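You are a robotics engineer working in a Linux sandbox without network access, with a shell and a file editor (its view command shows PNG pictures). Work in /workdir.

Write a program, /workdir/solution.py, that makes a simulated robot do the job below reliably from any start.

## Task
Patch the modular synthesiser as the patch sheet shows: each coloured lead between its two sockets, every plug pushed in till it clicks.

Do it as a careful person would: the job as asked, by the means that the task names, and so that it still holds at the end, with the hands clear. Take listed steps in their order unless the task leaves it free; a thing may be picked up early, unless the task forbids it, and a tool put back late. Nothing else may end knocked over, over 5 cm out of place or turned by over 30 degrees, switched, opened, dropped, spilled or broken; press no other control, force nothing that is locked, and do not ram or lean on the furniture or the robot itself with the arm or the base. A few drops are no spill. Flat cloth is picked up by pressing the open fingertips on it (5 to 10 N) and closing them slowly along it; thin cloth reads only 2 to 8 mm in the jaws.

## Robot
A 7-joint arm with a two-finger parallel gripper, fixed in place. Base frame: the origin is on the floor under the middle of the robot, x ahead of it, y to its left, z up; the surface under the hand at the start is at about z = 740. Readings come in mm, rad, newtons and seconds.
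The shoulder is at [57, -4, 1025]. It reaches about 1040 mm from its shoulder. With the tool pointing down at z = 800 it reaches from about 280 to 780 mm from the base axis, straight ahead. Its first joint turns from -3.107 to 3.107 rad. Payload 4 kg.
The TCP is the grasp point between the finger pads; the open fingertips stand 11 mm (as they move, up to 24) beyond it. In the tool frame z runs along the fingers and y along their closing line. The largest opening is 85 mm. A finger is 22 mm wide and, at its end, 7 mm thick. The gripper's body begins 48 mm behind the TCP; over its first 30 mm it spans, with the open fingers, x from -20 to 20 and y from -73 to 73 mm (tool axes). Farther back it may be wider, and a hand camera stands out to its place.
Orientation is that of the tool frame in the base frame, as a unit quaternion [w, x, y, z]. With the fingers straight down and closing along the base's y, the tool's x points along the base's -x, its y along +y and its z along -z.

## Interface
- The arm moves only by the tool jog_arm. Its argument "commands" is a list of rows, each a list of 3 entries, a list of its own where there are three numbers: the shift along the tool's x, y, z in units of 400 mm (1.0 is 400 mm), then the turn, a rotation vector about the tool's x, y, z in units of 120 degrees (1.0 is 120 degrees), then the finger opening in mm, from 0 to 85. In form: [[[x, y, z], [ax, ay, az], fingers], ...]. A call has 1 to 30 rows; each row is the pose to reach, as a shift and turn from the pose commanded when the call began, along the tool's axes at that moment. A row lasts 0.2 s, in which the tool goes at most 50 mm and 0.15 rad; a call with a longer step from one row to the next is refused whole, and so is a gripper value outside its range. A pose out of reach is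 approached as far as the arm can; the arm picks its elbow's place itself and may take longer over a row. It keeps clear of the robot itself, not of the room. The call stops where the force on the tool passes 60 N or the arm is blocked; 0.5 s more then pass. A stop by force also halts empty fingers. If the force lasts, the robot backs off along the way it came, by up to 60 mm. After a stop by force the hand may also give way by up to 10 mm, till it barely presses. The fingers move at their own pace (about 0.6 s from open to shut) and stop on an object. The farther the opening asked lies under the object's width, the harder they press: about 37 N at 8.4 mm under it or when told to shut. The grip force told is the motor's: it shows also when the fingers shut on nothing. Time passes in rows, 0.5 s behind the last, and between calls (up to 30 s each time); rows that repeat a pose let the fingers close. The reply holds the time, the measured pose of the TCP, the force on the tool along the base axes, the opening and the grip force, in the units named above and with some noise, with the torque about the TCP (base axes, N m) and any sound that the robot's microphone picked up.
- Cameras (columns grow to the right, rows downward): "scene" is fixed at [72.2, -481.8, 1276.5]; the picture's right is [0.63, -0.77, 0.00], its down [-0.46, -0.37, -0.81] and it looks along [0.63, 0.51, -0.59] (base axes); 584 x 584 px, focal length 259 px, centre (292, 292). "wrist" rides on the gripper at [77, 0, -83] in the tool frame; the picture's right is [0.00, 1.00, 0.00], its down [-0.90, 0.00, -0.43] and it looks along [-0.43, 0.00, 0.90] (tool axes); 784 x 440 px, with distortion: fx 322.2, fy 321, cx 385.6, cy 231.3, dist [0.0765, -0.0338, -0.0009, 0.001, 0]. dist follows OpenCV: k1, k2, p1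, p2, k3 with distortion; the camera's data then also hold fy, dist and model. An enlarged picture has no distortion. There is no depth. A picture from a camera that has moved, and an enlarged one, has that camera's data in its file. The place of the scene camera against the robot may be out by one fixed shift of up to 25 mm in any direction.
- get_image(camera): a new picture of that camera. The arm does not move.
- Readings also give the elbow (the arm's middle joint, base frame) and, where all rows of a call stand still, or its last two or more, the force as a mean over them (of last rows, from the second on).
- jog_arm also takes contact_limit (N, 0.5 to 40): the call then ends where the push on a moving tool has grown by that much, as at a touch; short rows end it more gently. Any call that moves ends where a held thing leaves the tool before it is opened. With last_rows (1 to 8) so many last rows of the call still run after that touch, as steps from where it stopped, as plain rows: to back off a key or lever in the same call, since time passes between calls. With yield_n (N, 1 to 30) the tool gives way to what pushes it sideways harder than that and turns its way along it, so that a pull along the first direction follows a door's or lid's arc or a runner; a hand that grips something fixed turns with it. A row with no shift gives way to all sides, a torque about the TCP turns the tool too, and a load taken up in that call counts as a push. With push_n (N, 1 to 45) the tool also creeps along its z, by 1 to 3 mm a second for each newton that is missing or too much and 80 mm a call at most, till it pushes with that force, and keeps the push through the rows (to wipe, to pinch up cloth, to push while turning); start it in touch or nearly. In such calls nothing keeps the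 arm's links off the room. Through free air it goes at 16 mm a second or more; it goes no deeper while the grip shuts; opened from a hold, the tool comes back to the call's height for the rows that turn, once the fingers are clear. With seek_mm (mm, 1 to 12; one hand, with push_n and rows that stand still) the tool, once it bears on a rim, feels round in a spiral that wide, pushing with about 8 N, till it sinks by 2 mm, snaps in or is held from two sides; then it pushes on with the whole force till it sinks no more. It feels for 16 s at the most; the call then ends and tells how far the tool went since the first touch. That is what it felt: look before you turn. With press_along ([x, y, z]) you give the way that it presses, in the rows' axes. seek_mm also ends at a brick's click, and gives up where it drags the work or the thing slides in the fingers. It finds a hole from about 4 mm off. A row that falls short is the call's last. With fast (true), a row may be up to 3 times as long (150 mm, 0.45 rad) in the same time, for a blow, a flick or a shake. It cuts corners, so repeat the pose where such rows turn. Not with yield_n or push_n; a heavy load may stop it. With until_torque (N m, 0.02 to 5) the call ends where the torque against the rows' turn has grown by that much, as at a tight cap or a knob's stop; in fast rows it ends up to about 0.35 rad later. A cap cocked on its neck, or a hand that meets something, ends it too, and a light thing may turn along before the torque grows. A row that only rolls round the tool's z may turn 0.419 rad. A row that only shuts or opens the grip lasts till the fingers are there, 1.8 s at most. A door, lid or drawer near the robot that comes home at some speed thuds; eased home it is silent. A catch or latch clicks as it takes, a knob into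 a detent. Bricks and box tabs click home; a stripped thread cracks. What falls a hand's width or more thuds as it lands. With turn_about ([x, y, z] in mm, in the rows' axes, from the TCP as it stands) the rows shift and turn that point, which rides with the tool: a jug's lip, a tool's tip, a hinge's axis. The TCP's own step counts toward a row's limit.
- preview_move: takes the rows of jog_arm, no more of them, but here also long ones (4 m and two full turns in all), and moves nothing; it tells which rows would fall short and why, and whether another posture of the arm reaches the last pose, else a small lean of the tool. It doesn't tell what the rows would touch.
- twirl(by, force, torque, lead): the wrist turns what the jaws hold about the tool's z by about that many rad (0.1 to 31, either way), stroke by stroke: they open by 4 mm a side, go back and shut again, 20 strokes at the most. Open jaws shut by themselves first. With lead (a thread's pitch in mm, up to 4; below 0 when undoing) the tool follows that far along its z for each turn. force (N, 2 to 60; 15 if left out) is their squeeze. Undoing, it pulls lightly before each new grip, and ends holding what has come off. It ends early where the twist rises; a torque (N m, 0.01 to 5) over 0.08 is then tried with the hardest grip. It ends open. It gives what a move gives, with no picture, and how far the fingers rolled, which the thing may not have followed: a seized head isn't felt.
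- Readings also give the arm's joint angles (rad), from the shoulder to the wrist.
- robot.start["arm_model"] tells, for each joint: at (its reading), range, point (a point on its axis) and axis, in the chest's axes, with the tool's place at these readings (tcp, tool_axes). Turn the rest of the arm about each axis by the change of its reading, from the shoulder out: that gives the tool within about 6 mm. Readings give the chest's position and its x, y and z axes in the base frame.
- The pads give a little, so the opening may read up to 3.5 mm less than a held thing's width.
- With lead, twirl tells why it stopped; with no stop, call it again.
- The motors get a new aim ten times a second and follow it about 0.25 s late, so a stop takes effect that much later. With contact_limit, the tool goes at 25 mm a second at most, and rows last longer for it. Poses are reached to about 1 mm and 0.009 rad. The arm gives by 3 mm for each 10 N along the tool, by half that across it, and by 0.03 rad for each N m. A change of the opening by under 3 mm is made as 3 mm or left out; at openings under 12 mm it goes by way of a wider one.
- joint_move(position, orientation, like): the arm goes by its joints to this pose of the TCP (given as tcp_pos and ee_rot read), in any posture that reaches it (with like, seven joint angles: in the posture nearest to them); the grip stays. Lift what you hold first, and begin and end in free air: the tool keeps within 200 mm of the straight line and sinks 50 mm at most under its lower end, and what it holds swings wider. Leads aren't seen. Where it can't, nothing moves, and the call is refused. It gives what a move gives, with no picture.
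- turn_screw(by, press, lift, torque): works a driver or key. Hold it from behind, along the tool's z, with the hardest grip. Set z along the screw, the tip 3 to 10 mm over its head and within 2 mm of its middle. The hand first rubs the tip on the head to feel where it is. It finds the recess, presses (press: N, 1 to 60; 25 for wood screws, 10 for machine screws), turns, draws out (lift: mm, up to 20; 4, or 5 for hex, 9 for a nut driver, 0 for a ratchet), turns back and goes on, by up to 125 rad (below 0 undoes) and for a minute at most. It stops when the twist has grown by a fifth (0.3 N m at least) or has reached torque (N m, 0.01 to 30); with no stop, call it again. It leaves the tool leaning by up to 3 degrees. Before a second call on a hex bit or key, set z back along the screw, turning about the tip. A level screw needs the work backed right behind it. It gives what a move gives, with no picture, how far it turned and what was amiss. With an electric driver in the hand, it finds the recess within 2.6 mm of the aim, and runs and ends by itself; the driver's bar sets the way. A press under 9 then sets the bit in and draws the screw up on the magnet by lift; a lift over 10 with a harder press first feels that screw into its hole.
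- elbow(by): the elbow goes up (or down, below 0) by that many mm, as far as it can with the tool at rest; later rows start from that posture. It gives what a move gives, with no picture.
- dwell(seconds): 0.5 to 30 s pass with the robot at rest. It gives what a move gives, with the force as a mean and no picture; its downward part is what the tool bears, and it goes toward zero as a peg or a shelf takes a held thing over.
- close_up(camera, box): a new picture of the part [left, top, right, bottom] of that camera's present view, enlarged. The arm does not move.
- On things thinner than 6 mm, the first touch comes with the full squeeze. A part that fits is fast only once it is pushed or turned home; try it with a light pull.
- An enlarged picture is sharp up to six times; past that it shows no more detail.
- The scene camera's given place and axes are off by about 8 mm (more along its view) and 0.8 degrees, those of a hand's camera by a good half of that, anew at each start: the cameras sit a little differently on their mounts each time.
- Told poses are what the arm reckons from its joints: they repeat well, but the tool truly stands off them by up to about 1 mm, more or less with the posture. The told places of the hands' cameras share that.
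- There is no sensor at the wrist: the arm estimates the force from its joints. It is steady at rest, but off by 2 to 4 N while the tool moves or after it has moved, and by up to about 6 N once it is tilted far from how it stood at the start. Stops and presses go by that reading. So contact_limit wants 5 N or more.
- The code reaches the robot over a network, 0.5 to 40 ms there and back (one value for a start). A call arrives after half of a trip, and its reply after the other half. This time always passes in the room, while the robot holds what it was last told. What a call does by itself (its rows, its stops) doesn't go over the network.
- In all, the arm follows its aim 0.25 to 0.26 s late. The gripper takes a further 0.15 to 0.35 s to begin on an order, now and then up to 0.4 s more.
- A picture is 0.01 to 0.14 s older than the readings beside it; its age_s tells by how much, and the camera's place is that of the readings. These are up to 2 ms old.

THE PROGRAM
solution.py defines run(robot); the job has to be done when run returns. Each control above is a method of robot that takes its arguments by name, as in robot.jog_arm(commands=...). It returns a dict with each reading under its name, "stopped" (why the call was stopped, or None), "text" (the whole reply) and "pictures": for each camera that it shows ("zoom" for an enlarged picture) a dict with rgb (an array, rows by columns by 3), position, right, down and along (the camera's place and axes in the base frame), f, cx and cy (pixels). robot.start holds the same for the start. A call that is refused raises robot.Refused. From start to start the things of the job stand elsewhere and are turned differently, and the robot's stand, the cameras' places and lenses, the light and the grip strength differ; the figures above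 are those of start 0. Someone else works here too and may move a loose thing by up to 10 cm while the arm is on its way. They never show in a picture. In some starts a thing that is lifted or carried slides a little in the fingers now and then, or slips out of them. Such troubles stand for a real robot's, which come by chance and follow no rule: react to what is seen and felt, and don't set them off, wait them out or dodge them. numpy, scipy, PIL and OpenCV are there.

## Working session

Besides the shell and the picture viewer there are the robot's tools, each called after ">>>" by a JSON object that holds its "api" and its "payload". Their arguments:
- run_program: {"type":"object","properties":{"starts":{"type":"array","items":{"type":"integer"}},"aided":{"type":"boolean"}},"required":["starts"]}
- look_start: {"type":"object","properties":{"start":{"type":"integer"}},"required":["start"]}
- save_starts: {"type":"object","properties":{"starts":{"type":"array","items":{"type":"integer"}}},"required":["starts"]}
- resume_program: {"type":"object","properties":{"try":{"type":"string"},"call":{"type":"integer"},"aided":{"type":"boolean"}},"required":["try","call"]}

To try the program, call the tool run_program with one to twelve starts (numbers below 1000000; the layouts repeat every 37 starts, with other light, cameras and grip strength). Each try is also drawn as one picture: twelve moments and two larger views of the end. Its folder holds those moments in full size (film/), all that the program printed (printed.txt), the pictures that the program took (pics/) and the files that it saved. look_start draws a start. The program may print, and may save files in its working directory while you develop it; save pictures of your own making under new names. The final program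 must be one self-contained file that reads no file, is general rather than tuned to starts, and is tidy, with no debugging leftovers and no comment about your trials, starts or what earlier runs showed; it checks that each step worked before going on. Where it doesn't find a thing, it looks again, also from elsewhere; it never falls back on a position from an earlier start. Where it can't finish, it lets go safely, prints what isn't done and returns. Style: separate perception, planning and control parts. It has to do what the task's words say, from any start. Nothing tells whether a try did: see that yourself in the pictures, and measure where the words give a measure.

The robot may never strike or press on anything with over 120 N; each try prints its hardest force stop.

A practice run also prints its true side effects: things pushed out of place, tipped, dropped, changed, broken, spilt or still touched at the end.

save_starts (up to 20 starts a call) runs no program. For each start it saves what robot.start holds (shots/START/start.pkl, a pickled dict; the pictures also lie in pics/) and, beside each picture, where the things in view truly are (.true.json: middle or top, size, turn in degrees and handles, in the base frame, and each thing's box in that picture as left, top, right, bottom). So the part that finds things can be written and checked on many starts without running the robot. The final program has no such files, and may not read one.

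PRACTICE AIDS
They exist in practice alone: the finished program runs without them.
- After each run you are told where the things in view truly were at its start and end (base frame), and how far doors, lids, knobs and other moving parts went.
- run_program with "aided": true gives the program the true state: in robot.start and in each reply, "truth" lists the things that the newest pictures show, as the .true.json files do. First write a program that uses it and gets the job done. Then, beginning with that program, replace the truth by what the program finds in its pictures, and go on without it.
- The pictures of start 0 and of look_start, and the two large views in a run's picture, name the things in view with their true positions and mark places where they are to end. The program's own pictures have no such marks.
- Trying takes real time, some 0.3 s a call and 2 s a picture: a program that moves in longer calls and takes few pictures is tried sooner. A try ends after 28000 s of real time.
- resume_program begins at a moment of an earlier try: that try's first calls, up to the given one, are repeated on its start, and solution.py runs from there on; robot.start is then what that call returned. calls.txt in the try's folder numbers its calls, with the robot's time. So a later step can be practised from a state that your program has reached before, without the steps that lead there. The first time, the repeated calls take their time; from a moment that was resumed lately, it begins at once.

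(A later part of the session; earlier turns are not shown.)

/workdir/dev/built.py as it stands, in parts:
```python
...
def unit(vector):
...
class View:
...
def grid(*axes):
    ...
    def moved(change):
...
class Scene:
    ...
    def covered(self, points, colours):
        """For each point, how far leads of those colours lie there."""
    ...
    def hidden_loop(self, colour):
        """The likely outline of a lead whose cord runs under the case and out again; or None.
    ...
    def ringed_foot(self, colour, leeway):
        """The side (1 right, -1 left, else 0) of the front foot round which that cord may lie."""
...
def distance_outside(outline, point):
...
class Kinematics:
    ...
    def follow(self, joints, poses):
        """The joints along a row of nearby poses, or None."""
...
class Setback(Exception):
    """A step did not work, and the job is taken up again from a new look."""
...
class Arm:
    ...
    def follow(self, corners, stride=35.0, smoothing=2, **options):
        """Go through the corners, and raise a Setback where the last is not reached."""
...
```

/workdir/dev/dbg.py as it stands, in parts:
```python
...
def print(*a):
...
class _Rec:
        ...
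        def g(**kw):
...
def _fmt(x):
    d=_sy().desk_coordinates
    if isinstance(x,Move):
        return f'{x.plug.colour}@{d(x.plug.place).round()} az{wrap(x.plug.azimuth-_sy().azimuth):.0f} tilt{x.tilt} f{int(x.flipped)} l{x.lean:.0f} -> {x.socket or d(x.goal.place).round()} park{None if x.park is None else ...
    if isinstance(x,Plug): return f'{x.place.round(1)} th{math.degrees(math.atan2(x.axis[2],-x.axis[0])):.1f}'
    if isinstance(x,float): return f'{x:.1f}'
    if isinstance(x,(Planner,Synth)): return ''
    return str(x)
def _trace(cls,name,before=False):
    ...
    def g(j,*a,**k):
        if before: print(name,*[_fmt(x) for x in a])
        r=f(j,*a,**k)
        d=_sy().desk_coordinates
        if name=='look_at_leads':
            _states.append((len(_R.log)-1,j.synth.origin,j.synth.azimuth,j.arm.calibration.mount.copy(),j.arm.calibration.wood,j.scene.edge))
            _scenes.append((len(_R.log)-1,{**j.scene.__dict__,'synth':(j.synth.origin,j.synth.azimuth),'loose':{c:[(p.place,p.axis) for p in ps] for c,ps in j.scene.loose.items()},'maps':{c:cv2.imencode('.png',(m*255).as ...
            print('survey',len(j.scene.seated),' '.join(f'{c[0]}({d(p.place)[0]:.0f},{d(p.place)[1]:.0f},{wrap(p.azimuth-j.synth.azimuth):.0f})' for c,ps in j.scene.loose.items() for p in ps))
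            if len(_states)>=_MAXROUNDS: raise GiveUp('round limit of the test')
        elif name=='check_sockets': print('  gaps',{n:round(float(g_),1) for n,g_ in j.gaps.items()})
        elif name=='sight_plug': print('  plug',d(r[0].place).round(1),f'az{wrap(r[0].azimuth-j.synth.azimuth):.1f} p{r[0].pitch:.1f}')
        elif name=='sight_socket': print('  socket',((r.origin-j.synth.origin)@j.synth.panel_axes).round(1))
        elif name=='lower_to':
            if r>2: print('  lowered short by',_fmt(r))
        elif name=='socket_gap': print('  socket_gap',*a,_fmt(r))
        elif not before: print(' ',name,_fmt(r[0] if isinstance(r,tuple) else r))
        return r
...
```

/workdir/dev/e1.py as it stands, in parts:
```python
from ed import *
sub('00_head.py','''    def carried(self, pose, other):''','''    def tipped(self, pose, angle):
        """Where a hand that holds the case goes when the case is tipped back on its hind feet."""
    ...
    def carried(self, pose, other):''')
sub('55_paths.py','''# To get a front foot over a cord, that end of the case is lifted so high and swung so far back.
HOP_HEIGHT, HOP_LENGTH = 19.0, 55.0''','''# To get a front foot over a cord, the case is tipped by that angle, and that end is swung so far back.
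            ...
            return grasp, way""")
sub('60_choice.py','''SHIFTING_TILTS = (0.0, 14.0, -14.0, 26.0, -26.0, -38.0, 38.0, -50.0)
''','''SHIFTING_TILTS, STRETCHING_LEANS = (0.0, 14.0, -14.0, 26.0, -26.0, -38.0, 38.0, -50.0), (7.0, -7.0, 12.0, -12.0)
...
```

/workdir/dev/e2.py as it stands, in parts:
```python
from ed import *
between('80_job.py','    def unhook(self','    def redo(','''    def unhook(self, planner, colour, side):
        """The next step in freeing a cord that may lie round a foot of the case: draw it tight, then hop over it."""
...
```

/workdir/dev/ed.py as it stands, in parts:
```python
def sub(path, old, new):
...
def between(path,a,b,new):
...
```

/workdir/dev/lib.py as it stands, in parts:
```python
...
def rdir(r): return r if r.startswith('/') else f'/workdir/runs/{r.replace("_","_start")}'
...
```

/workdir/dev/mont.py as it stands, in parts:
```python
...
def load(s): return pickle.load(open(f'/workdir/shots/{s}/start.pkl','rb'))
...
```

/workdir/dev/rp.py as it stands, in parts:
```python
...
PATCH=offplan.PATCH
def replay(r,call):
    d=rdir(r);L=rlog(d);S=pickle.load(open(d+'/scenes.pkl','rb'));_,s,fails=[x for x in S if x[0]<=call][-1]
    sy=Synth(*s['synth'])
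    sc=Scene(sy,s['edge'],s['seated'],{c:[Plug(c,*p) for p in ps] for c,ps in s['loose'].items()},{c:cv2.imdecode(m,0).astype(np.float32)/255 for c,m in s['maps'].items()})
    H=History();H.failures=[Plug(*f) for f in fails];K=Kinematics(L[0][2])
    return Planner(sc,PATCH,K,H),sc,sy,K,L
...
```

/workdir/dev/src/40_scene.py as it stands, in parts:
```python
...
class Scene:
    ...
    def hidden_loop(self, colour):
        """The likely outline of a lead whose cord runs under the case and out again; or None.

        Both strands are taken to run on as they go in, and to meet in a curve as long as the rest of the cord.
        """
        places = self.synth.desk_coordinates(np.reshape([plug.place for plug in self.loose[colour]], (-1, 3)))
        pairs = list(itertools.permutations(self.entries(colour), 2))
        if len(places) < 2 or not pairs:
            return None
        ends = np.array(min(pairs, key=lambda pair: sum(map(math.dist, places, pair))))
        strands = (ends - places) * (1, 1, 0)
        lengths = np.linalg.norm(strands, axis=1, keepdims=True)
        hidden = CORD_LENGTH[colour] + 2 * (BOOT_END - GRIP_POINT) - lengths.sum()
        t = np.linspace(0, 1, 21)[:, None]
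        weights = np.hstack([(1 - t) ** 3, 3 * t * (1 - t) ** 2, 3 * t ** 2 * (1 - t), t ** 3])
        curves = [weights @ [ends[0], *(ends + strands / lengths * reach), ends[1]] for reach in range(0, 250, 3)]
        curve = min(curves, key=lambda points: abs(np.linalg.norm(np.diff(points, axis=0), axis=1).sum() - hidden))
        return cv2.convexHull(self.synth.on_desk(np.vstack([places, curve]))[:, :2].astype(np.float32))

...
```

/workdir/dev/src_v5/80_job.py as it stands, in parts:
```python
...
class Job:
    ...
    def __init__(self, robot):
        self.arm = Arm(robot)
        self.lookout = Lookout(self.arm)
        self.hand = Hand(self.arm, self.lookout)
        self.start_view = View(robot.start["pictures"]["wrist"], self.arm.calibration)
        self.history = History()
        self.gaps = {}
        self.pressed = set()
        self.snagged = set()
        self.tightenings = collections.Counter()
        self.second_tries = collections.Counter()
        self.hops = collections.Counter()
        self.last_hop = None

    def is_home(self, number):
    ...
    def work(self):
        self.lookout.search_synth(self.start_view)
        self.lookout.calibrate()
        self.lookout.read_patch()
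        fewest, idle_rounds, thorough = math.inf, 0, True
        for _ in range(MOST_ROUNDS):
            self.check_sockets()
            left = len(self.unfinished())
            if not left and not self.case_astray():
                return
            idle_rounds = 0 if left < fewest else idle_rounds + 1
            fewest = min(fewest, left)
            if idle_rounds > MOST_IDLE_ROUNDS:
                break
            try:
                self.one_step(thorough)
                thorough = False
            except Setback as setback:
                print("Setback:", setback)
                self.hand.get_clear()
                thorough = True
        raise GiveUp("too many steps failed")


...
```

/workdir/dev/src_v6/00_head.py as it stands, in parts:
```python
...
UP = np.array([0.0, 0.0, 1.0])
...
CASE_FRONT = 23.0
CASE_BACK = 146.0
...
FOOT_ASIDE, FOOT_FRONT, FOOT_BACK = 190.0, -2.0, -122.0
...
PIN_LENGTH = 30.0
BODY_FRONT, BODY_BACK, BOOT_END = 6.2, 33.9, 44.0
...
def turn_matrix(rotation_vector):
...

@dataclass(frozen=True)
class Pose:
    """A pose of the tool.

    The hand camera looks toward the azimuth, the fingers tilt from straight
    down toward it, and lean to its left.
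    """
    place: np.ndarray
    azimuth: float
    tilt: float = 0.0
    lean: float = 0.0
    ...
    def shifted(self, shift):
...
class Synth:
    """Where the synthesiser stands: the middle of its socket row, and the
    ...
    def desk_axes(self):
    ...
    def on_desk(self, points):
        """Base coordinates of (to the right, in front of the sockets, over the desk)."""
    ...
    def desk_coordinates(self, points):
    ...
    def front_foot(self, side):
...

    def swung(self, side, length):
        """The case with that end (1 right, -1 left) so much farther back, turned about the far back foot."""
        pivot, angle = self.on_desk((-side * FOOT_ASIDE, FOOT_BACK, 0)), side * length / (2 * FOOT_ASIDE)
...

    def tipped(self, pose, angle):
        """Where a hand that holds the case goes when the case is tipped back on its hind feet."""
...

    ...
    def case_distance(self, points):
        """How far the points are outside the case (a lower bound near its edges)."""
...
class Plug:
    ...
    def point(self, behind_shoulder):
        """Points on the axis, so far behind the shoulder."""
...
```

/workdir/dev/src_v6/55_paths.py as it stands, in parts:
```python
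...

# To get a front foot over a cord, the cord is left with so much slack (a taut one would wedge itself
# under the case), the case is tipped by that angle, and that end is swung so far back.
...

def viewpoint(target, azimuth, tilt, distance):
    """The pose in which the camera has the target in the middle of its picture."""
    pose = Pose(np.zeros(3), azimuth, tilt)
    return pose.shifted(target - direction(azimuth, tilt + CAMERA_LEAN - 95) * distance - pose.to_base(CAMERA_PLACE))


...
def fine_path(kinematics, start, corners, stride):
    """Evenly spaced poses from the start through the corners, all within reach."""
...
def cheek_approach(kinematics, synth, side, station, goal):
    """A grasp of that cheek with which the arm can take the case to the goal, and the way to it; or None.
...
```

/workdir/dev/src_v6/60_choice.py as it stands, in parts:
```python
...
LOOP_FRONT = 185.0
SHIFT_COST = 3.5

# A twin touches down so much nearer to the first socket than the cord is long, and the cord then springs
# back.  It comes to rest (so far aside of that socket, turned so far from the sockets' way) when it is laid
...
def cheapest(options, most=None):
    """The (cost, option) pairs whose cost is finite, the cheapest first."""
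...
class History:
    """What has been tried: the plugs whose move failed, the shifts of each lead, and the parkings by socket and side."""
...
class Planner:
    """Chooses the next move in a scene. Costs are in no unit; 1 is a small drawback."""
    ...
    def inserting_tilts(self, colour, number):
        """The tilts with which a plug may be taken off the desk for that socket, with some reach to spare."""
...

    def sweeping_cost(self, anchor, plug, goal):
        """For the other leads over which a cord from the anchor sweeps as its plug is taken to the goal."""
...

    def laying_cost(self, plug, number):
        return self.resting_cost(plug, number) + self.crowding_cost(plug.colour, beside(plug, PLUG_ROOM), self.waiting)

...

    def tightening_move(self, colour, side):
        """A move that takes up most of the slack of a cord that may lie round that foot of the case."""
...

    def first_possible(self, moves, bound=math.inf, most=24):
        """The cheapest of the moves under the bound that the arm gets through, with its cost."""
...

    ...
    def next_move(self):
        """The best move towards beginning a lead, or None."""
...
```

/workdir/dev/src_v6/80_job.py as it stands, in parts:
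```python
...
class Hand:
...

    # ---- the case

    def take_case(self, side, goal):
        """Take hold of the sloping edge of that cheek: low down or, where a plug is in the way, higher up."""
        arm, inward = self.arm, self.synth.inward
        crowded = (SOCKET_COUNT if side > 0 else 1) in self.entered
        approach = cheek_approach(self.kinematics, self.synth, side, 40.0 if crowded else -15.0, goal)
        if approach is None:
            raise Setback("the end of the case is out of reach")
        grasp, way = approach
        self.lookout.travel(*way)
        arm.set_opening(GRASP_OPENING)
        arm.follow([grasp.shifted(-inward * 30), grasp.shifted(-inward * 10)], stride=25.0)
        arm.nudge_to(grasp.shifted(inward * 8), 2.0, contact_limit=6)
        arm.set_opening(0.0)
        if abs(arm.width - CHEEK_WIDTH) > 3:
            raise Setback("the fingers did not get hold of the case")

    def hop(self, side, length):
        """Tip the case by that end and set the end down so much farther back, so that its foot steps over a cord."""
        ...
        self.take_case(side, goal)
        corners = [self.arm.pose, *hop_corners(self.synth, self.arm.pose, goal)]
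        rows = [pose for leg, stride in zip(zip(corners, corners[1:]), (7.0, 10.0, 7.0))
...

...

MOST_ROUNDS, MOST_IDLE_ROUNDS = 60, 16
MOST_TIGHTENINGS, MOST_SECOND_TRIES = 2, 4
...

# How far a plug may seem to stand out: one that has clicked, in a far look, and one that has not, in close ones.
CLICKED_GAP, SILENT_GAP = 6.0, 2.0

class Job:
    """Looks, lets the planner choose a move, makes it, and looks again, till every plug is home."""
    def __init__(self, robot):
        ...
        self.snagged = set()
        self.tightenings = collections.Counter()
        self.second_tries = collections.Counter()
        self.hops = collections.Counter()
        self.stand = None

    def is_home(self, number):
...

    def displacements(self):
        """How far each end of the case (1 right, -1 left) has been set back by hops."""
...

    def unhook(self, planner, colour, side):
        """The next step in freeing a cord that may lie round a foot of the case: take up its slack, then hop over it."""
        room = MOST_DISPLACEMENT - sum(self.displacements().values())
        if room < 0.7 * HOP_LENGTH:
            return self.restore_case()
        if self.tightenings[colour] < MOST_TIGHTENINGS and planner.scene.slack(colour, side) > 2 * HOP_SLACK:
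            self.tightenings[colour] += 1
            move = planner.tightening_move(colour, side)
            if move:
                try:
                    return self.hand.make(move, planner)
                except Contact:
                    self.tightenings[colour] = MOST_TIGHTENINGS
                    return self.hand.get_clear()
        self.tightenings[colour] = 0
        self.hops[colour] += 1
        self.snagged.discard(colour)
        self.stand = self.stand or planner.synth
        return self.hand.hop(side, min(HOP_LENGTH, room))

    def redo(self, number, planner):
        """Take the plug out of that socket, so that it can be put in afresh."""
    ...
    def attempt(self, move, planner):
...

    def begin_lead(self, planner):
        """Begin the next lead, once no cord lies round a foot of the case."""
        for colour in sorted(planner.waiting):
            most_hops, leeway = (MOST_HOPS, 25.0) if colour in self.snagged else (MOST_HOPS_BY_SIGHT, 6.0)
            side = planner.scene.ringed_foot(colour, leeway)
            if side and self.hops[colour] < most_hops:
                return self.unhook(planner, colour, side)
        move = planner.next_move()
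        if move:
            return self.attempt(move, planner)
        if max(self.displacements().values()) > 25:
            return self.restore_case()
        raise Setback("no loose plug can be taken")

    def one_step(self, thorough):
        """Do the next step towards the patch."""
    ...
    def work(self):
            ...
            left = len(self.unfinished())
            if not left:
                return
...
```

View /workdir/dev/o.png

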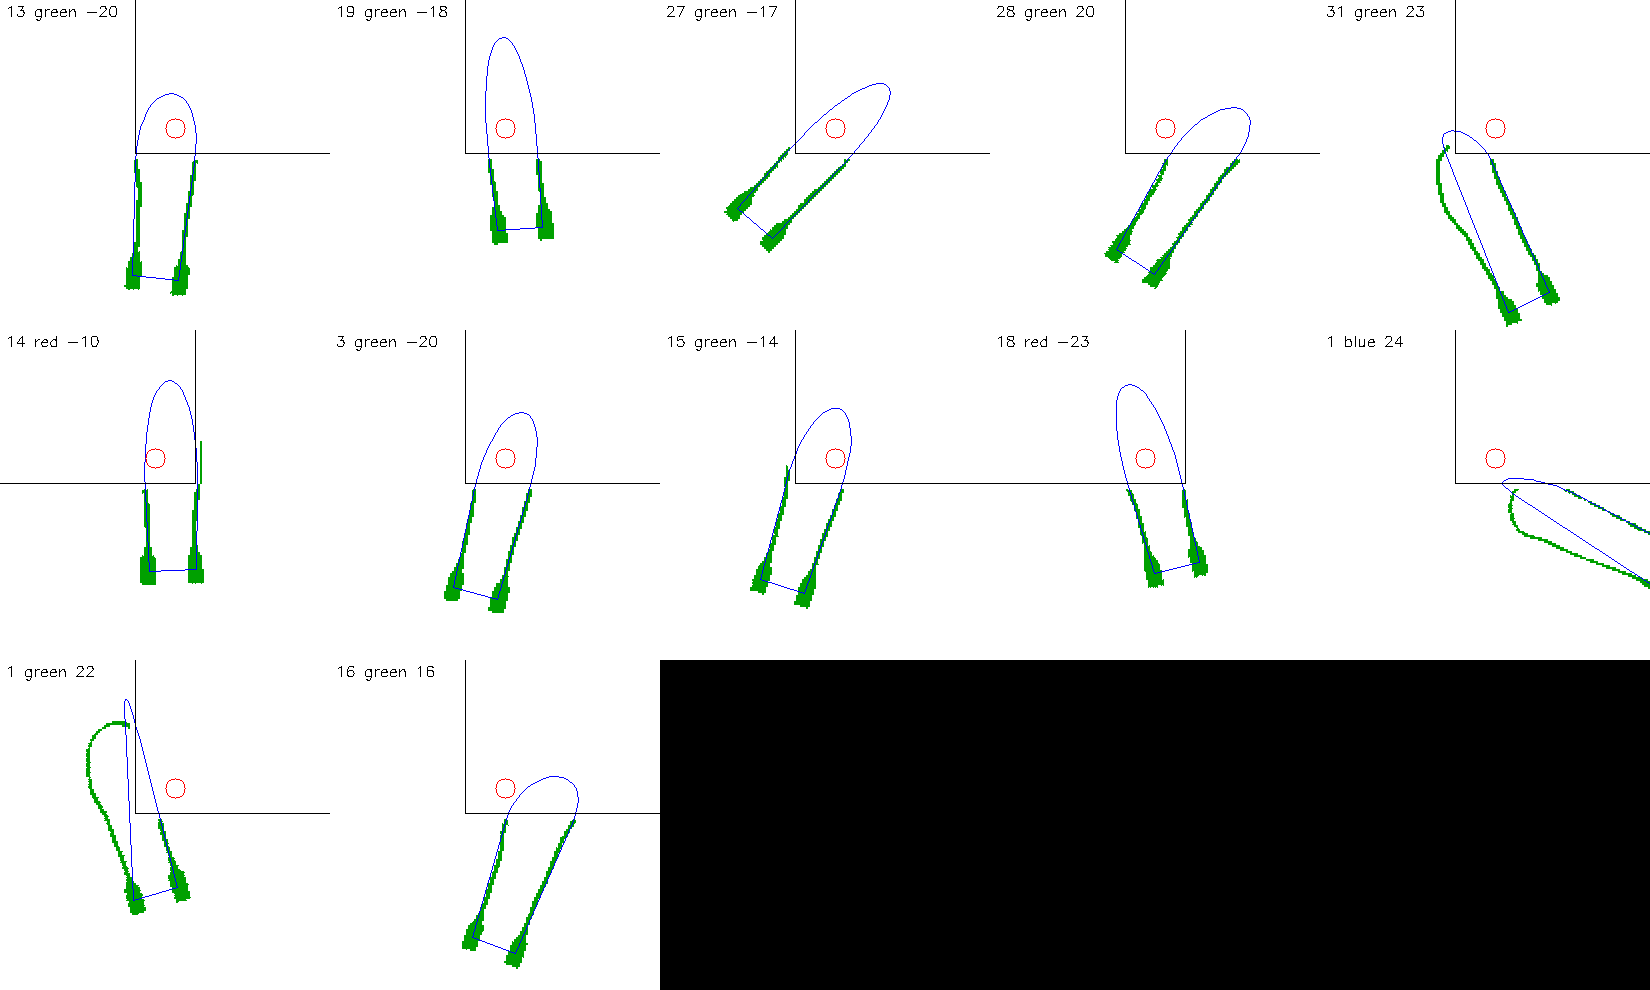

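```bash
cd /workdir/dev; python - <<'E'
from ed import *
between('00_head.py','    def swung(self','    def tipped(self','''    def moved(self, side, right, back):
        """The case slid to the right, with that end (1 right, -1 left) swung back about the far hind foot."""
        pivot, angle = self.on_desk((-side * FOOT_ASIDE, FOOT_BACK, 0)), side * back / (2 * FOOT_ASIDE)
        return Synth(pivot + turn_matrix(UP * angle) @ (self.origin - pivot) + self.desk_axes[:, 0] * right,
                     self.azimuth + math.degrees(angle))

    def distance_from(self, other):
        """How far the middle of the case is from where it is in the other stand."""
        middle = (0, (CASE_FRONT - CASE_BACK) / 2, 0)
        return math.dist(self.on_desk(middle), other.on_desk(middle))

''')
between('55_paths.py','# To get a front foot over a cord','\n\ndef viewpoint','''# To get a front foot over a cord, the case is tipped back by that angle; the arm gives by so much under it.
HOP_TIP, HOP_SAG = 8.0, 2.0
''')
between('60_choice.py','    def sweeping_cost(','    def laying_cost','')
between('60_choice.py','    def tightening_move(','    def first_possible(','')
s=open('src/60_choice.py').read().rstrip('\n')+'''

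    # ---- the case

    def hop_goals(self, colour, side, stand):
        """Stands of the case with that foot outside the loop of that cord, the best first: near this one and that."""
        synth, loop = self.synth, self.scene.hidden_loop(colour)
        ends = np.vstack([plug.point([-PIN_LENGTH, 0, BOOT_END]) for plugs in self.scene.loose.values() for plug in plugs])
        ring = grid(np.arange(-40, 41, 4), np.arange(-40, 41, 4), (0,))
        options = []
        for right, back in grid(np.arange(-72, 73, 3), np.arange(-30, 73, 6)):
            goal = synth.moved(side, right, back)
            clearance = distance_outside(loop, goal.front_foot(side))
            if clearance > FOOT_CLEARANCE and goal.case_distance(ends).min() > min(12, synth.case_distance(ends).min() - 3):
                options.append((goal.distance_from(stand) + 0.2 * abs(back) + 0.2 * abs(right)
                                + 300 * self.scene.covered(goal.front_foot(-side) + ring, self.waiting).mean(), goal))
        return [goal for _, goal in cheapest(options)]
'''
open('src/60_choice.py','w').write(s)
sub('60_choice.py','SHIFT_COST = 3.5\n','SHIFT_COST = 3.5\nFOOT_CLEARANCE = 23.0\n')
between('80_job.py','    def hop(self, side, length):','        corners = [self.arm.pose','''    def hop(self, side, goal):
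        """Tip the case by that end and set it down in the goal's stand, so that its foot steps over a cord."""
        self.take_case(side, goal)
''')
between('80_job.py','MOST_ROUNDS, MOST_IDLE_ROUNDS','# How far a plug may seem','''MOST_ROUNDS, MOST_IDLE_ROUNDS, MOST_SECOND_TRIES = 60, 16, 4

# So many hops are made over a cord that looks caught, so many over one that was felt to be, and so many back.
MOST_HOPS_BY_SIGHT, MOST_HOPS, MOST_RETURNS = 3, 5, 3

# A case that hops have left farther than this from where it stood is put back.
MOST_DISPLACEMENT = 40.0

''')
sub('80_job.py','''        self.tightenings = collections.Counter()
''','')
sub('80_job.py','''        self.stand = None
''','''        self.last_hop = None
''')
sub('80_job.py','class Job:','''@dataclass
class Hop:
    """A hop of the case: the lead to be freed, the end that was held, the stand before, and the tries at regaining it."""
    colour: str
    side: int
    stand: Synth
    returns: int = 0


class Job:''')
between('80_job.py','    def displacements(self):','    def redo(self','''    def unhook(self, planner, colour, side):
        """Step that foot of the case out of the loop of that cord."""
        stand = self.last_hop.stand if self.last_hop else planner.synth
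        self.hops[colour] += 1
        self.snagged.discard(colour)
        goals = planner.hop_goals(colour, side, stand)
        if not goals:
            raise Setback(f"there is no room to step the case over the {colour} cord")
        self.last_hop = Hop(colour, side, stand)
        self.hand.hop(side, goals[0])

    def case_astray(self):
        """Whether hops have left the case out of place, and it is yet to be put back."""
        hop = self.last_hop
        return hop and hop.returns < MOST_RETURNS and self.lookout.synth.distance_from(hop.stand) > MOST_DISPLACEMENT

    def restore_case(self):
        self.last_hop.returns += 1
        self.hand.hop(self.last_hop.side, self.last_hop.stand)

''')
between('80_job.py','    def begin_lead(self','    def one_step','''    def begin_lead(self, planner):
        """Begin the next lead, once no cord lies round a foot of the case."""
        if self.case_astray() and self.last_hop.colour not in planner.waiting:
            return self.restore_case()
        for colour in sorted(planner.waiting):
            most_hops, leeway = (MOST_HOPS, 20.0) if colour in self.snagged else (MOST_HOPS_BY_SIGHT, 4.0)
            side = planner.scene.ringed_foot(colour, leeway)
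            if side and self.hops[colour] < most_hops:
                return self.unhook(planner, colour, side)
        move = planner.next_move()
        if move:
            return self.attempt(move, planner)
        raise Setback("no loose plug can be taken")

''')
sub('80_job.py','if not left:','if not left and not self.case_astray():')
E
grep -n "moves_to\|swung(\|slack(" src/*.py
cat > t1.py <<'E'
from rp import *
import re
for r in ['028_151','028_161','028_162','028_126','028_129','028_167','028_175']:
    d=rdir(r);S=pickle.load(open(d+'/scenes.pkl','rb'));P,sc,sy,K,L=replay(d,S[0][0])
    col,side=next((c,sc.ringed_foot(c,4)) for c in PATCH if sc.ringed_foot(c,4))
    t=time.time();G=P.hop_goals(col,side,sy);g=G[0]
    print(r,col,side,'foot moves',(sy.desk_coordinates(g.front_foot(side))-sy.desk_coordinates(sy.front_foot(side))).round(),'middle',round(g.distance_from(sy)),round(time.time()-t,1),end=' ')
    P2=Planner(replace(sc,synth=g),PATCH,K,History());print([n for n in range(1,12) if not P2.inserting_tilts('red',n)],end='')
    a=cheek_approach(K,sy,side,-15,g);b=cheek_approach(K,g,side,-15,sy)
    f=lambda a,s:a and (round(a[0].tilt),round(K.follow(a[1][1],fine_path(K,a[1][0],[a[0].shifted(-s.inward*30),a[0]],40))[-1][5],2))
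    print('  ',f(a,sy),f(b,g))
E
python t1.py
```

```text
src/50_kin.py:70:        return next(filter(self.clear_of_itself, self._swung(joints, pose, 0.2)), None)
src/50_kin.py:72:    def _swung(self, joints, pose, angle):
src/50_kin.py:147:            best = max([joints, *filter(self.clear_of_itself, self._swung(joints, pose, 0.2))],
src/50_kin.py:175:            best = min([joints, *filter(self.clear_of_itself, self._swung(joints, pose, 0.12))], key=self.strain)
src/60_choice.py:236:    def moves_to(self, plug, goals):
src/60_choice.py:260:        for moves in itertools.islice(self.moves_to(plug, self.shifting_goals(plug)), 50):
028_151 green -1 foot moves [-21. -49.   0.] middle 29 0.1 []   (55, np.float64(0.94)) (-55, np.float64(0.77))
028_161 green -1 foot moves [-19. -55.   0.] middle 30 0.1 []   (-42, np.float64(-0.84)) (-55, np.float64(-0.99))
028_162 red 1 foot moves [ 62. -30.   0.] middle 60 0.1 []   (18, np.float64(0.32)) (5, np.float64(0.72))
028_126 green -1 foot moves [32. 30.  0.] middle 30 0.1 []   (55, np.float64(-0.95)) (55, np.float64(-1.24))
028_129 red 1 foot moves [ 33. -49.   0.] middle 36 0.1 []   (18, np.float64(0.23)) (5, np.float64(0.69))
028_167 green -1 foot moves [-42.   0.   0.] middle 42 0.1 []   (18, np.float64(0.53)) (18, np.float64(0.58))
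028_175 green -1 foot moves [-11. -43.   0.] middle 22 0.1 []   (18, np.float64(0.4)) (5, np.float64(0.82))
```

```bash
cd /workdir/dev; python - <<'E'
from ed import *
between('40_scene.py','        t = np.linspace(0, 1, 21)','        curve = min(','''        ahead = (ends - ends.mean(axis=0)) @ unit(strands.sum(axis=0))
        t = np.linspace(0, 1, 21)
        weights = np.column_stack([math.comb(5, k) * t ** k * (1 - t) ** (5 - k) for k in range(6)])
        corners = [ends + strands / lengths * np.maximum(reach - ahead, 0)[:, None] for reach in range(0, 200, 2)]
        curves = [weights @ [ends[0], first, first, last, last, ends[1]] for first, last in corners]
''')
sub('60_choice.py','0.2 * abs(back) + 0.2 * abs(right)','0.2 * abs(right) + 0.4 * abs(back)')
E
python t1.py; rm -f o.png; python t2.py; python top.py 1 -420 420 028_162:18; cp o.png o2.png;  python t2.py >/dev/null; python - <<'E'
import cv2,numpy as np
a=cv2.imread('/workdir/dev/o.png')[:660];b=cv2.imread('/workdir/dev/o2.png');b=cv2.copyMakeBorder(b,0,0,0,a.shape[1]-b.shape[1],0)
cv2.imwrite('/workdir/dev/o.png',cv2.resize(np.vstack([a,b]),None,fx=.75,fy=.75,interpolation=cv2.INTER_AREA))
E
```

```text
028_151 green -1 foot moves [-27. -49.   0.] middle 32 0.1 []   (55, np.float64(0.94)) (-55, np.float64(0.76))
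028_161 green -1 foot moves [-13. -55.   0.] middle 28 0.1 []   (-42, np.float64(-0.84)) (-55, np.float64(-1.0))
028_162 red 1 foot moves [ 67. -12.   0.] middle 65 0.1 []   (18, np.float64(0.32)) (5, np.float64(0.7))
028_126 green -1 foot moves [35. 24.  0.] middle 33 0.1 []   (55, np.float64(-0.95)) (55, np.float64(-1.21))
028_129 red 1 foot moves [ 43. -36.   0.] middle 42 0.1 []   (5, np.float64(0.56)) (5, np.float64(0.67))
028_167 green -1 foot moves [-44.  -6.   0.] middle 43 0.1 []   (18, np.float64(0.53)) (18, np.float64(0.6))
028_175 green -1 foot moves [-12. -49.   0.] middle 25 0.1 []   (18, np.float64(0.4)) (5, np.float64(0.84))
{(1, 'blue'): [24], (1, 'green'): [23], (1, 'red'): [26], (2, 'red'): [50], (3, 'green'): [-23, -23, -23, -22], (5, 'red'): [33], (8, 'red'): ['one'], (9, 'red'): ['one'], (10, 'green'): [31], (11, 'green'): [40], (12, 'red'): [42], (13, 'green'): [-23, -24, -22], (13, 'red'): [59, 61, 59], (14, 'green'): ['one', 'one'], (14, 'red'): [-11, -10, -10], (15, 'green'): [-15, -16, -17, -17], (16, 'green'): [12], (18, 'green'): [41, 41, 41, 41], (18, 'red'): [-24, -26, -26, -23], (19, 'green'): [-19, -19, -19], (19, 'red'): [26, 27, 26], (20, 'green'): [49], (21, 'blue'): [26], (22, 'green'): [29], (23, 'green'): [45], (27, 'blue'): ['one', 105, 104, 104], (27, 'green'): [-20, -20, -20, -20], (28, 'blue'): [87], (28, 'green'): [17], (28, 'red'): [34], (29, 'green'): [32], (31, 'green'): [18], (31, 'red'): [34]}
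```

View /workdir/dev/o.png

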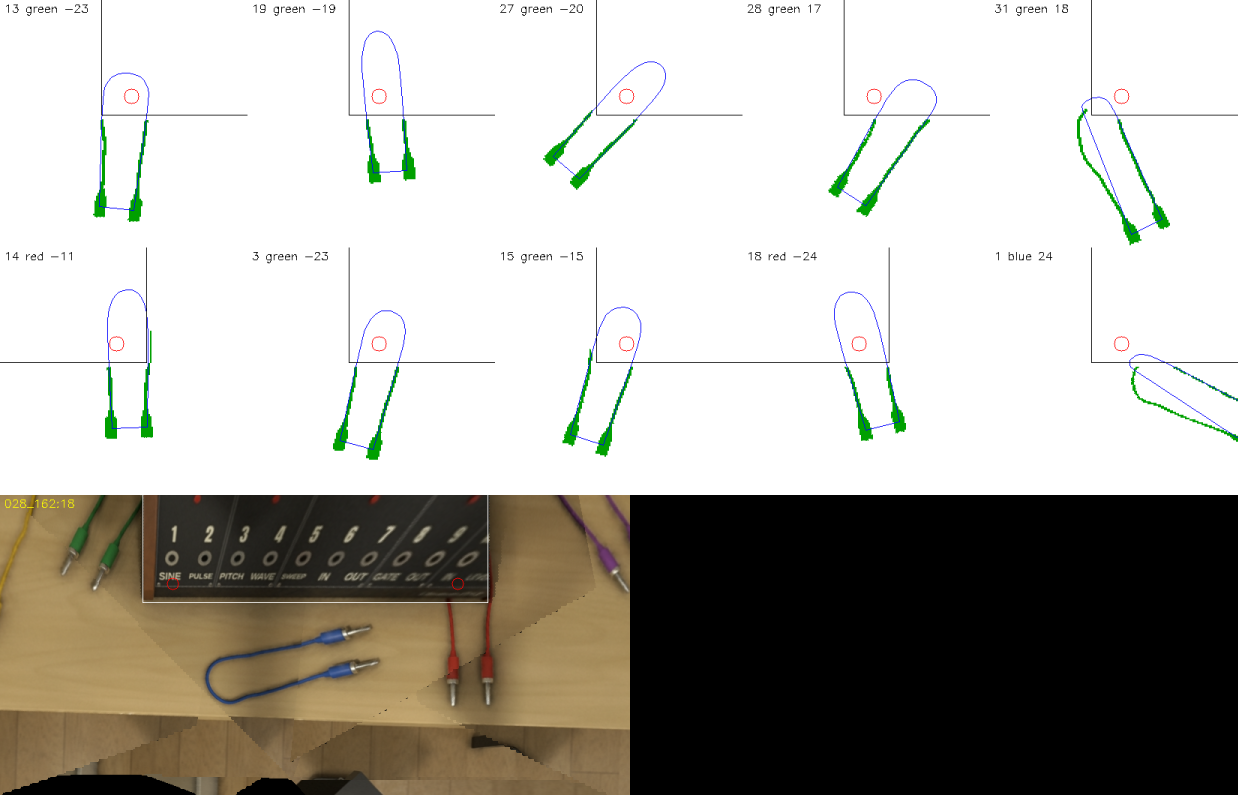

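```bash
cd /workdir/dev; python - <<'E'
from ed import *
between('60_choice.py','        ring = grid(',None,'''        round_foot = grid(np.arange(-40, 41, 4), np.arange(-40, 41, 4), (0,))
        options = []
        for right, back in grid(np.arange(-72, 73, 3), np.arange(-30, 73, 6)):
            goal = synth.moved(side, right, back)
            if distance_outside(loop, goal.front_foot(side)) > FOOT_CLEARANCE:
                crowding = np.minimum(synth.case_distance(ends), 40) - goal.case_distance(ends)
                cords = self.scene.covered(goal.front_foot(-side) + round_foot, self.waiting).mean()
                options.append((goal.distance_from(stand) + 0.2 * abs(right) + 0.4 * abs(back)
                                + 0.1 * max(0.0, crowding.max()) ** 2 + 300 * cords, goal))
        return cheapest(options)[0][1] if options else None
''')
sub('60_choice.py','''    def hop_goals(self, colour, side, stand):
        """Stands of the case with that foot outside the loop of that cord, the best first: near this one and that."""''','''    def hop_goal(self, colour, side, stand):
        """A stand of the case near this one and that, with that foot outside the loop of that cord; or None."""''')
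sub('80_job.py','''        goals = planner.hop_goals(colour, side, stand)
        if not goals:''','''        goal = planner.hop_goal(colour, side, stand)
        if goal is None:''')
sub('80_job.py','self.hand.hop(side, goals[0])','self.hand.hop(side, goal)')
E
sed -i 's/G=P.hop_goals(col,side,sy);g=G\[0\]/g=P.hop_goal(col,side,sy)/' t1.py; python t1.py
python - <<'E'
s=open('/workdir/dev/dbg.py').read()
s=s.replace("    if isinstance(x,(Planner,Synth)): return ''","    if isinstance(x,Synth): return f'{d(x.front_foot(1))[:2].round()-(190,-2)} {d(x.front_foot(-1))[:2].round()-(-190,-2)}'\n    if isinstance(x,Planner): return ''")
s=s.replace("            if len(_states)>=_MAXROUNDS","            for c in j.patch:\n                lp=j.scene.hidden_loop(c)\n                if lp is not None and min(distance_outside(lp,j.synth.front_foot(s_)) for s_ in (1,-1))<30: print('  loop',c,round(min(distance_outside(lp,j.synth.front_foot(s_)) for s_ in (1,-1))),'off',_J.last_hop and round(j.synth.distance_from(_J.last_hop.stand)))\n            if len(_states)>=_MAXROUNDS")
open('/workdir/dev/dbg.py','w').write(s)
E
./mk.sh 2
```

```text
028_151 green -1 foot moves [-27. -49.   0.] middle 32 0.1 []   (55, np.float64(0.94)) (-55, np.float64(0.76))
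028_161 green -1 foot moves [-13. -55.   0.] middle 28 0.1 []   (-42, np.float64(-0.84)) (-55, np.float64(-1.0))
028_162 red 1 foot moves [ 67. -12.   0.] middle 65 0.1 []   (18, np.float64(0.32)) (5, np.float64(0.7))
028_126 green -1 foot moves [-24. -67.   0.] middle 38 0.1 []   (55, np.float64(-0.95)) (18, np.float64(0.69))
028_129 red 1 foot moves [ 43. -36.   0.] middle 42 0.1 []   (5, np.float64(0.56)) (5, np.float64(0.67))
028_167 green -1 foot moves [-44.  -6.   0.] middle 43 0.1 []   (18, np.float64(0.53)) (18, np.float64(0.6))
028_175 green -1 foot moves [-12. -49.   0.] middle 25 0.1 []   (18, np.float64(0.4)) (5, np.float64(0.84))
2636 ../solution.py
```

>>> {"api": "run_program", "payload": {"starts": [126,129,151,161,162,167,175], "aided": true}}

```text
start 126: the program ran to its end; ended at 145 s after 43 calls; force stops 0; side effects: none; picture: runs/029_start126/film.png
truly, at the start (base frame, mm): red synthesiser lead middle [664.0, 218.0, 746.0]; red synthesiser plug middle [548.0, 177.0, 747.0], turned -60.0 degrees; red synthesiser plug middle [581.0, 134.0, 747.0], turned -55.0 degrees; yellow synthesiser lead middle [84.0, 689.0, 743.0]; blue synthesiser lead middle [170.0, 346.0, 743.0]; blue synthesiser plug middle [285.0, 312.0, 747.0], turned 84.0 degrees; blue synthesiser plug middle [290.0, 357.0, 747.0], turned 84.0 degrees; green synthesiser lead middle [218.0, 524.0, 743.0]; purple synthesiser lead middle [657.0, 191.0, 744.0]; purple synthesiser plug middle [612.0, 80.0, 747.0], turned -12.0 degrees; purple synthesiser plug middle [651.0, 72.0, 747.0], turned -10.0 degrees; modular synthesiser middle [427.0, 433.0, 804.0], turned -47.0 degrees
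truly, at the end (base frame, mm): red synthesiser lead middle [664.0, 218.0, 746.0]; red synthesiser plug middle [548.0, 177.0, 748.0], turned -60.0 degrees; red synthesiser plug middle [581.0, 134.0, 747.0], turned -55.0 degrees; yellow synthesiser lead middle [84.0, 689.0, 743.0]; blue synthesiser lead middle [170.0, 346.0, 743.0]; blue synthesiser plug middle [285.0, 312.0, 747.0], turned 84.0 degrees; blue synthesiser plug middle [290.0, 357.0, 747.0], turned 84.0 degrees; green synthesiser lead middle [246.0, 557.0, 743.0]; purple synthesiser lead middle [657.0, 191.0, 744.0]; purple synthesiser plug middle [612.0, 80.0, 747.0], turned -12.0 degrees; purple synthesiser plug middle [651.0, 72.0, 747.0], turned -10.0 degrees
[43|144] Stopped, as round limit of the test. Not done: red in socket 1, red in socket 5, yellow in socket 2, yellow in socket 8, blue in socket 4, blue in socket 6, green in socket 7, green in socket 10, purple in socket 9, purple in socket 11. | setbacks 0 | real 140

start 129: the program ran to its end; ended at 137 s after 42 calls; force stops 0; side effects: none; picture: runs/029_start129/film.png
truly, at the start (base frame, mm): red synthesiser lead middle [423.0, -238.0, 743.0]; red synthesiser plug middle [304.0, -229.0, 747.0], turned -83.0 degrees; red synthesiser plug middle [309.0, -274.0, 747.0], turned -83.0 degrees; yellow synthesiser lead middle [552.0, 409.0, 743.0]; yellow synthesiser plug middle [420.0, 381.0, 747.0], turned -68.0 degrees; yellow synthesiser plug middle [437.0, 338.0, 747.0], turned -68.0 degrees; blue synthesiser lead middle [306.0, -27.0, 743.0]; blue synthesiser plug middle [308.0, -148.0, 747.0], turned 12.0 degrees; blue synthesiser plug middle [353.0, -138.0, 747.0], turned 12.0 degrees; green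 synthesiser lead middle [442.0, 197.0, 743.0]; green synthesiser plug middle [350.0, 223.0, 747.0], turned -123.0 degrees; green synthesiser plug middle [324.0, 185.0, 747.0], turned -123.0 degrees; purple synthesiser lead middle [432.0, -430.0, 743.0]; purple synthesiser plug middle [311.0, -428.0, 747.0], turned -80.0 degrees; purple synthesiser plug middle [320.0, -473.0, 747.0], turned -80.0 degrees; modular synthesiser middle [520.0, -55.0, 804.0], turned -98.0 degrees
truly, at the end (base frame, mm): red synthesiser lead middle [423.0, -238.0, 744.0]; red synthesiser plug middle [304.0, -229.0, 747.0], turned -83.0 degrees; red synthesiser plug middle [309.0, -275.0, 748.0], turned -83.0 degrees; blue synthesiser lead middle [306.0, -27.0, 743.0]; blue synthesiser plug middle [308.0, -148.0, 747.0], turned 12.0 degrees; blue synthesiser plug middle [353.0, -138.0, 747.0], turned 12.0 degrees; purple synthesiser lead middle [432.0, -430.0, 743.0]; purple synthesiser plug middle [311.0, -428.0, 747.0], turned -80.0 degrees; purple synthesiser plug middle [320.0, -473.0, 747.0], turned -80.0 degrees
[41|137] Stopped, as round limit of the test. Not done: red in socket 1, red in socket 5, yellow in socket 2, yellow in socket 8, blue in socket 4, blue in socket 6, green in socket 7, green in socket 10, purple in socket 9, purple in socket 11. | setbacks 0 | real 136

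start 151: the program ran to its end; ended at 132 s after 47 calls; force stops 0; side effects: none; picture: runs/029_start151/film.png
truly, at the start (base frame, mm): red synthesiser lead middle [680.0, 204.0, 743.0]; red synthesiser plug middle [560.0, 191.0, 747.0], turned -73.0 degrees; red synthesiser plug middle [574.0, 148.0, 747.0], turned -73.0 degrees; yellow synthesiser lead middle [240.0, 710.0, 743.0]; yellow synthesiser plug middle [108.0, 685.0, 747.0], turned -69.0 degrees; yellow synthesiser plug middle [124.0, 642.0, 747.0], turned -69.0 degrees; blue synthesiser lead middle [410.0, 376.0, 743.0]; blue synthesiser plug middle [407.0, 255.0, 747.0], turned 10.0 degrees; blue synthesiser plug middle [452.0, 263.0, 747.0], turned 10.0 degrees; green synthesiser lead middle [322.0, 526.0, 743.0]; green synthesiser plug middle [217.0, 467.0, 747.0], turned -50.0 degrees; green synthesiser plug middle [246.0, 432.0, 747.0], turned -50.0 degrees; purple synthesiser lead middle [844.0, 129.0, 743.0]; purple synthesiser plug middle [723.0, 122.0, 747.0], turned -76.0 degrees; purple synthesiser plug middle [734.0, 78.0, 747.0], turned -76.0 degrees
truly, at the end (base frame, mm): red synthesiser lead middle [680.0, 204.0, 743.0]; red synthesiser plug middle [560.0, 191.0, 747.0], turned -73.0 degrees; red synthesiser plug middle [574.0, 148.0, 747.0], turned -73.0 degrees; yellow synthesiser lead middle [240.0, 710.0, 743.0]; yellow synthesiser plug middle [108.0, 685.0, 747.0], turned -69.0 degrees; yellow synthesiser plug middle [124.0, 642.0, 747.0], turned -69.0 degrees; blue synthesiser lead middle [410.0, 376.0, 743.0]; blue synthesiser plug middle [407.0, 255.0, 747.0], turned 10.0 degrees; blue synthesiser plug middle [452.0, 263.0, 747.0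], turned 10.0 degrees; green synthesiser lead middle [322.0, 526.0, 743.0]; green synthesiser plug middle [217.0, 467.0, 747.0], turned -50.0 degrees; green synthesiser plug middle [246.0, 432.0, 747.0], turned -50.0 degrees; purple synthesiser lead middle [844.0, 129.0, 743.0]; purple synthesiser plug middle [723.0, 122.0, 747.0], turned -76.0 degrees; purple synthesiser plug middle [734.0, 78.0, 747.0], turned -76.0 degrees
[45|132] Stopped, as round limit of the test. Not done: red in socket 1, red in socket 5, yellow in socket 2, yellow in socket 8, blue in socket 4, blue in socket 6, green in socket 7, green in socket 10, purple in socket 9, purple in socket 11. | setbacks 0 | real 131

start 161: the program ran to its end; ended at 141 s after 38 calls; force stops 0; side effects: none; picture: runs/029_start161/film.png
truly, at the start (base frame, mm): red synthesiser lead middle [473.0, -317.0, 743.0]; red synthesiser plug middle [353.0, -306.0, 747.0], turned -84.0 degrees; red synthesiser plug middle [358.0, -352.0, 747.0], turned -84.0 degrees; yellow synthesiser lead middle [530.0, 324.0, 743.0]; yellow synthesiser plug middle [397.0, 352.0, 747.0], turned -112.0 degrees; blue synthesiser lead middle [356.0, -56.0, 743.0]; blue synthesiser plug middle [287.0, -155.0, 747.0], turned -24.0 degrees; blue synthesiser plug middle [329.0, -173.0, 747.0], turned -24.0 degrees; green synthesiser lead middle [455.0, 157.0, 743.0]; green synthesiser plug middle [347.0, 210.0, 747.0], turned -105.0 degrees; green synthesiser plug middle [335.0, 165.0, 747.0], turned -105.0 degrees; purple synthesiser lead middle [517.0, -472.0, 743.0]; purple synthesiser plug middle [398.0, -454.0, 747.0], turned -88.0 degrees; purple synthesiser plug middle [399.0, -500.0, 747.0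], turned -88.0 degrees; modular synthesiser middle [529.0, -55.0, 804.0], turned -99.0 degrees; patch sheet middle [802.0, -175.0, 873.0], turned -102.0 degrees
truly, at the end (base frame, mm): red synthesiser lead middle [473.0, -317.0, 743.0]; red synthesiser plug middle [353.0, -306.0, 748.0], turned -84.0 degrees; red synthesiser plug middle [358.0, -352.0, 747.0], turned -84.0 degrees; blue synthesiser lead middle [356.0, -56.0, 743.0]; blue synthesiser plug middle [287.0, -155.0, 747.0], turned -24.0 degrees; blue synthesiser plug middle [329.0, -173.0, 747.0], turned -24.0 degrees; purple synthesiser lead middle [517.0, -472.0, 743.0]; purple synthesiser plug middle [398.0, -454.0, 747.0], turned -88.0 degrees; purple synthesiser plug middle [399.0, -500.0, 747.0], turned -88.0 degrees
[38|141] Stopped, as round limit of the test. Not done: red in socket 1, red in socket 5, yellow in socket 2, yellow in socket 8, blue in socket 4, blue in socket 6, green in socket 7, green in socket 10, purple in socket 9, purple in socket 11. | setbacks 0 | real 142

start 162: the program ran to its end; ended at 114 s after 34 calls; force stops 0; side effects: none; picture: runs/029_start162/film.png
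truly, at the start (base frame, mm): red synthesiser lead middle [432.0, 294.0, 743.0]; red synthesiser plug middle [337.0, 221.0, 747.0], turned -41.0 degrees; red synthesiser plug middle [372.0, 191.0, 747.0], turned -41.0 degrees; yellow synthesiser lead middle [40.0, 786.0, 743.0]; yellow synthesiser plug middle [-86.0, 736.0, 747.0], turned -59.0 degrees; yellow synthesiser plug middle [-62.0, 697.0, 747.0], turned -59.0 degrees; blue synthesiser lead middle [156.0, 403.0, 743.0]; blue synthesiser plug middle [247.0, 324.0, 747.0], turned 60.0 degrees; blue synthesiser plug middle [270.0, 363.0, 747.0], turned 60.0 degrees; green synthesiser lead middle [202.0, 710.0, 743.0]; green synthesiser plug middle [83.0, 690.0, 747.0], turned -70.0 degrees; green synthesiser plug middle [99.0, 647.0, 747.0], turned -70.0 degrees; purple synthesiser lead middle [634.0, 294.0, 743.0]; purple synthesiser plug middle [591.0, 181.0, 747.0], turned -10.0 degrees; purple synthesiser plug middle [636.0, 173.0, 747.0], turned -10.0 degrees; modular synthesiser middle [330.0, 484.0, 804.0], turned -43.0 degrees
truly, at the end (base frame, mm): red synthesiser lead middle [432.0, 294.0, 743.0]; red synthesiser plug middle [337.0, 221.0, 747.0], turned -41.0 degrees; red synthesiser plug middle [371.0, 191.0, 747.0], turned -41.0 degrees; yellow synthesiser lead middle [40.0, 786.0, 743.0]; yellow synthesiser plug middle [-86.0, 736.0, 747.0], turned -59.0 degrees; yellow synthesiser plug middle [-62.0, 697.0, 747.0], turned -59.0 degrees; blue synthesiser lead middle [156.0, 403.0, 743.0]; blue synthesiser plug middle [247.0, 324.0, 747.0], turned 60.0 degrees; blue synthesiser plug middle [270.0, 363.0, 747.0], turned 60.0 degrees; green synthesiser lead middle [208.0, 696.0, 743.0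]; green synthesiser plug middle [84.0, 692.0, 747.0], turned -77.0 degrees; green synthesiser plug middle [101.0, 650.0, 748.0], turned -73.0 degrees; purple synthesiser lead middle [634.0, 294.0, 743.0]; purple synthesiser plug middle [591.0, 181.0, 747.0], turned -10.0 degrees; purple synthesiser plug middle [636.0, 173.0, 747.0], turned -10.0 degrees
[34|114] Stopped, as round limit of the test. Not done: red in socket 1, red in socket 5, yellow in socket 2, yellow in socket 8, blue in socket 4, blue in socket 6, green in socket 7, green in socket 10, purple in socket 9, purple in socket 11. | setbacks 1 | real 116

start 167: the program ran to its end; ended at 113 s after 34 calls; force stops 0; side effects: none; picture: runs/029_start167/film.png
truly, at the start (base frame, mm): red synthesiser lead middle [635.0, -193.0, 743.0]; red synthesiser plug middle [515.0, -201.0, 747.0], turned -75.0 degrees; red synthesiser plug middle [527.0, -245.0, 747.0], turned -75.0 degrees; yellow synthesiser lead middle [572.0, 433.0, 743.0]; yellow synthesiser plug middle [437.0, 438.0, 747.0], turned -82.0 degrees; yellow synthesiser plug middle [443.0, 392.0, 747.0], turned -82.0 degrees; blue synthesiser lead middle [504.0, 63.0, 743.0]; blue synthesiser plug middle [438.0, -38.0, 747.0], turned -22.0 degrees; blue synthesiser plug middle [480.0, -55.0, 747.0], turned -22.0 degrees; green synthesiser lead middle [620.0, 229.0, 743.0]; green synthesiser plug middle [500.0, 240.0, 747.0], turned -84.0 degrees; green synthesiser plug middle [505.0, 194.0, 747.0], turned -84.0 degrees; purple synthesiser lead middle [670.0, -430.0, 743.0]; purple synthesiser plug middle [571.0, -361.0, 747.0], turned -114.0 degrees; purple synthesiser plug middle [552.0, -403.0, 747.0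], turned -114.0 degrees; modular synthesiser middle [679.0, 44.0, 804.0], turned -90.0 degrees
truly, at the end (base frame, mm): red synthesiser lead middle [635.0, -193.0, 743.0]; red synthesiser plug middle [515.0, -201.0, 747.0], turned -75.0 degrees; red synthesiser plug middle [527.0, -245.0, 747.0], turned -75.0 degrees; yellow synthesiser lead middle [572.0, 433.0, 743.0]; yellow synthesiser plug middle [437.0, 438.0, 747.0], turned -82.0 degrees; yellow synthesiser plug middle [443.0, 392.0, 747.0], turned -82.0 degrees; blue synthesiser lead middle [504.0, 63.0, 743.0]; blue synthesiser plug middle [438.0, -38.0, 747.0], turned -22.0 degrees; blue synthesiser plug middle [480.0, -55.0, 747.0], turned -22.0 degrees; green synthesiser lead middle [620.0, 229.0, 743.0]; green synthesiser plug middle [500.0, 240.0, 747.0], turned -84.0 degrees; green synthesiser plug middle [505.0, 194.0, 747.0], turned -84.0 degrees; purple synthesiser lead middle [670.0, -430.0, 743.0]; purple synthesiser plug middle [571.0, -361.0, 747.0], turned -114.0 degrees; purple synthesiser plug middle [552.0, -403.0, 747.0], turned -114.0 degrees
[34|113] Stopped, as round limit of the test. Not done: red in socket 1, red in socket 5, yellow in socket 2, yellow in socket 8, blue in socket 4, blue in socket 6, green in socket 7, green in socket 10, purple in socket 9, purple in socket 11. | setbacks 1 | real 112

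start 175: the program ran to its end; ended at 128 s after 35 calls; force stops 0; side effects: none; picture: runs/029_start175/film.png
truly, at the start (base frame, mm): red synthesiser lead middle [583.0, 166.0, 743.0]; red synthesiser plug middle [463.0, 160.0, 747.0], turned -76.0 degrees; red synthesiser plug middle [474.0, 116.0, 747.0], turned -76.0 degrees; yellow synthesiser lead middle [124.0, 642.0, 743.0]; yellow synthesiser plug middle [16.0, 561.0, 747.0], turned -44.0 degrees; yellow synthesiser plug middle [49.0, 529.0, 747.0], turned -44.0 degrees; blue synthesiser lead middle [353.0, 330.0, 743.0]; blue synthesiser plug middle [352.0, 209.0, 747.0], turned 10.0 degrees; blue synthesiser plug middle [397.0, 217.0, 747.0], turned 10.0 degrees; green synthesiser lead middle [250.0, 471.0, 743.0]; green synthesiser plug middle [131.0, 453.0, 747.0], turned -70.0 degrees; green synthesiser plug middle [146.0, 409.0, 747.0], turned -70.0 degrees; purple synthesiser lead middle [807.0, 87.0, 743.0]; purple synthesiser plug middle [699.0, 33.0, 747.0], turned -53.0 degrees; purple synthesiser plug middle [727.0, -4.0, 747.0], turned -53.0 degrees
truly, at the end (base frame, mm): red synthesiser lead middle [583.0, 166.0, 743.0]; red synthesiser plug middle [463.0, 160.0, 747.0], turned -76.0 degrees; red synthesiser plug middle [474.0, 116.0, 747.0], turned -76.0 degrees; yellow synthesiser lead middle [124.0, 642.0, 743.0]; yellow synthesiser plug middle [16.0, 561.0, 747.0], turned -44.0 degrees; yellow synthesiser plug middle [49.0, 529.0, 747.0], turned -44.0 degrees; blue synthesiser lead middle [353.0, 330.0, 743.0]; blue synthesiser plug middle [352.0, 209.0, 747.0], turned 10.0 degrees; blue synthesiser plug middle [397.0, 217.0, 747.0], turned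 10.0 degrees; green synthesiser lead middle [250.0, 471.0, 743.0]; green synthesiser plug middle [131.0, 453.0, 748.0], turned -70.0 degrees; green synthesiser plug middle [146.0, 409.0, 747.0], turned -70.0 degrees; purple synthesiser lead middle [807.0, 87.0, 743.0]; purple synthesiser plug middle [699.0, 33.0, 747.0], turned -53.0 degrees; purple synthesiser plug middle [727.0, -4.0, 747.0], turned -53.0 degrees
[35|128] Stopped, as round limit of the test. Not done: red in socket 1, red in socket 5, yellow in socket 2, yellow in socket 8, blue in socket 4, blue in socket 6, green in socket 7, green in socket 10, purple in socket 9, purple in socket 11. | setbacks 0 | real 123
```

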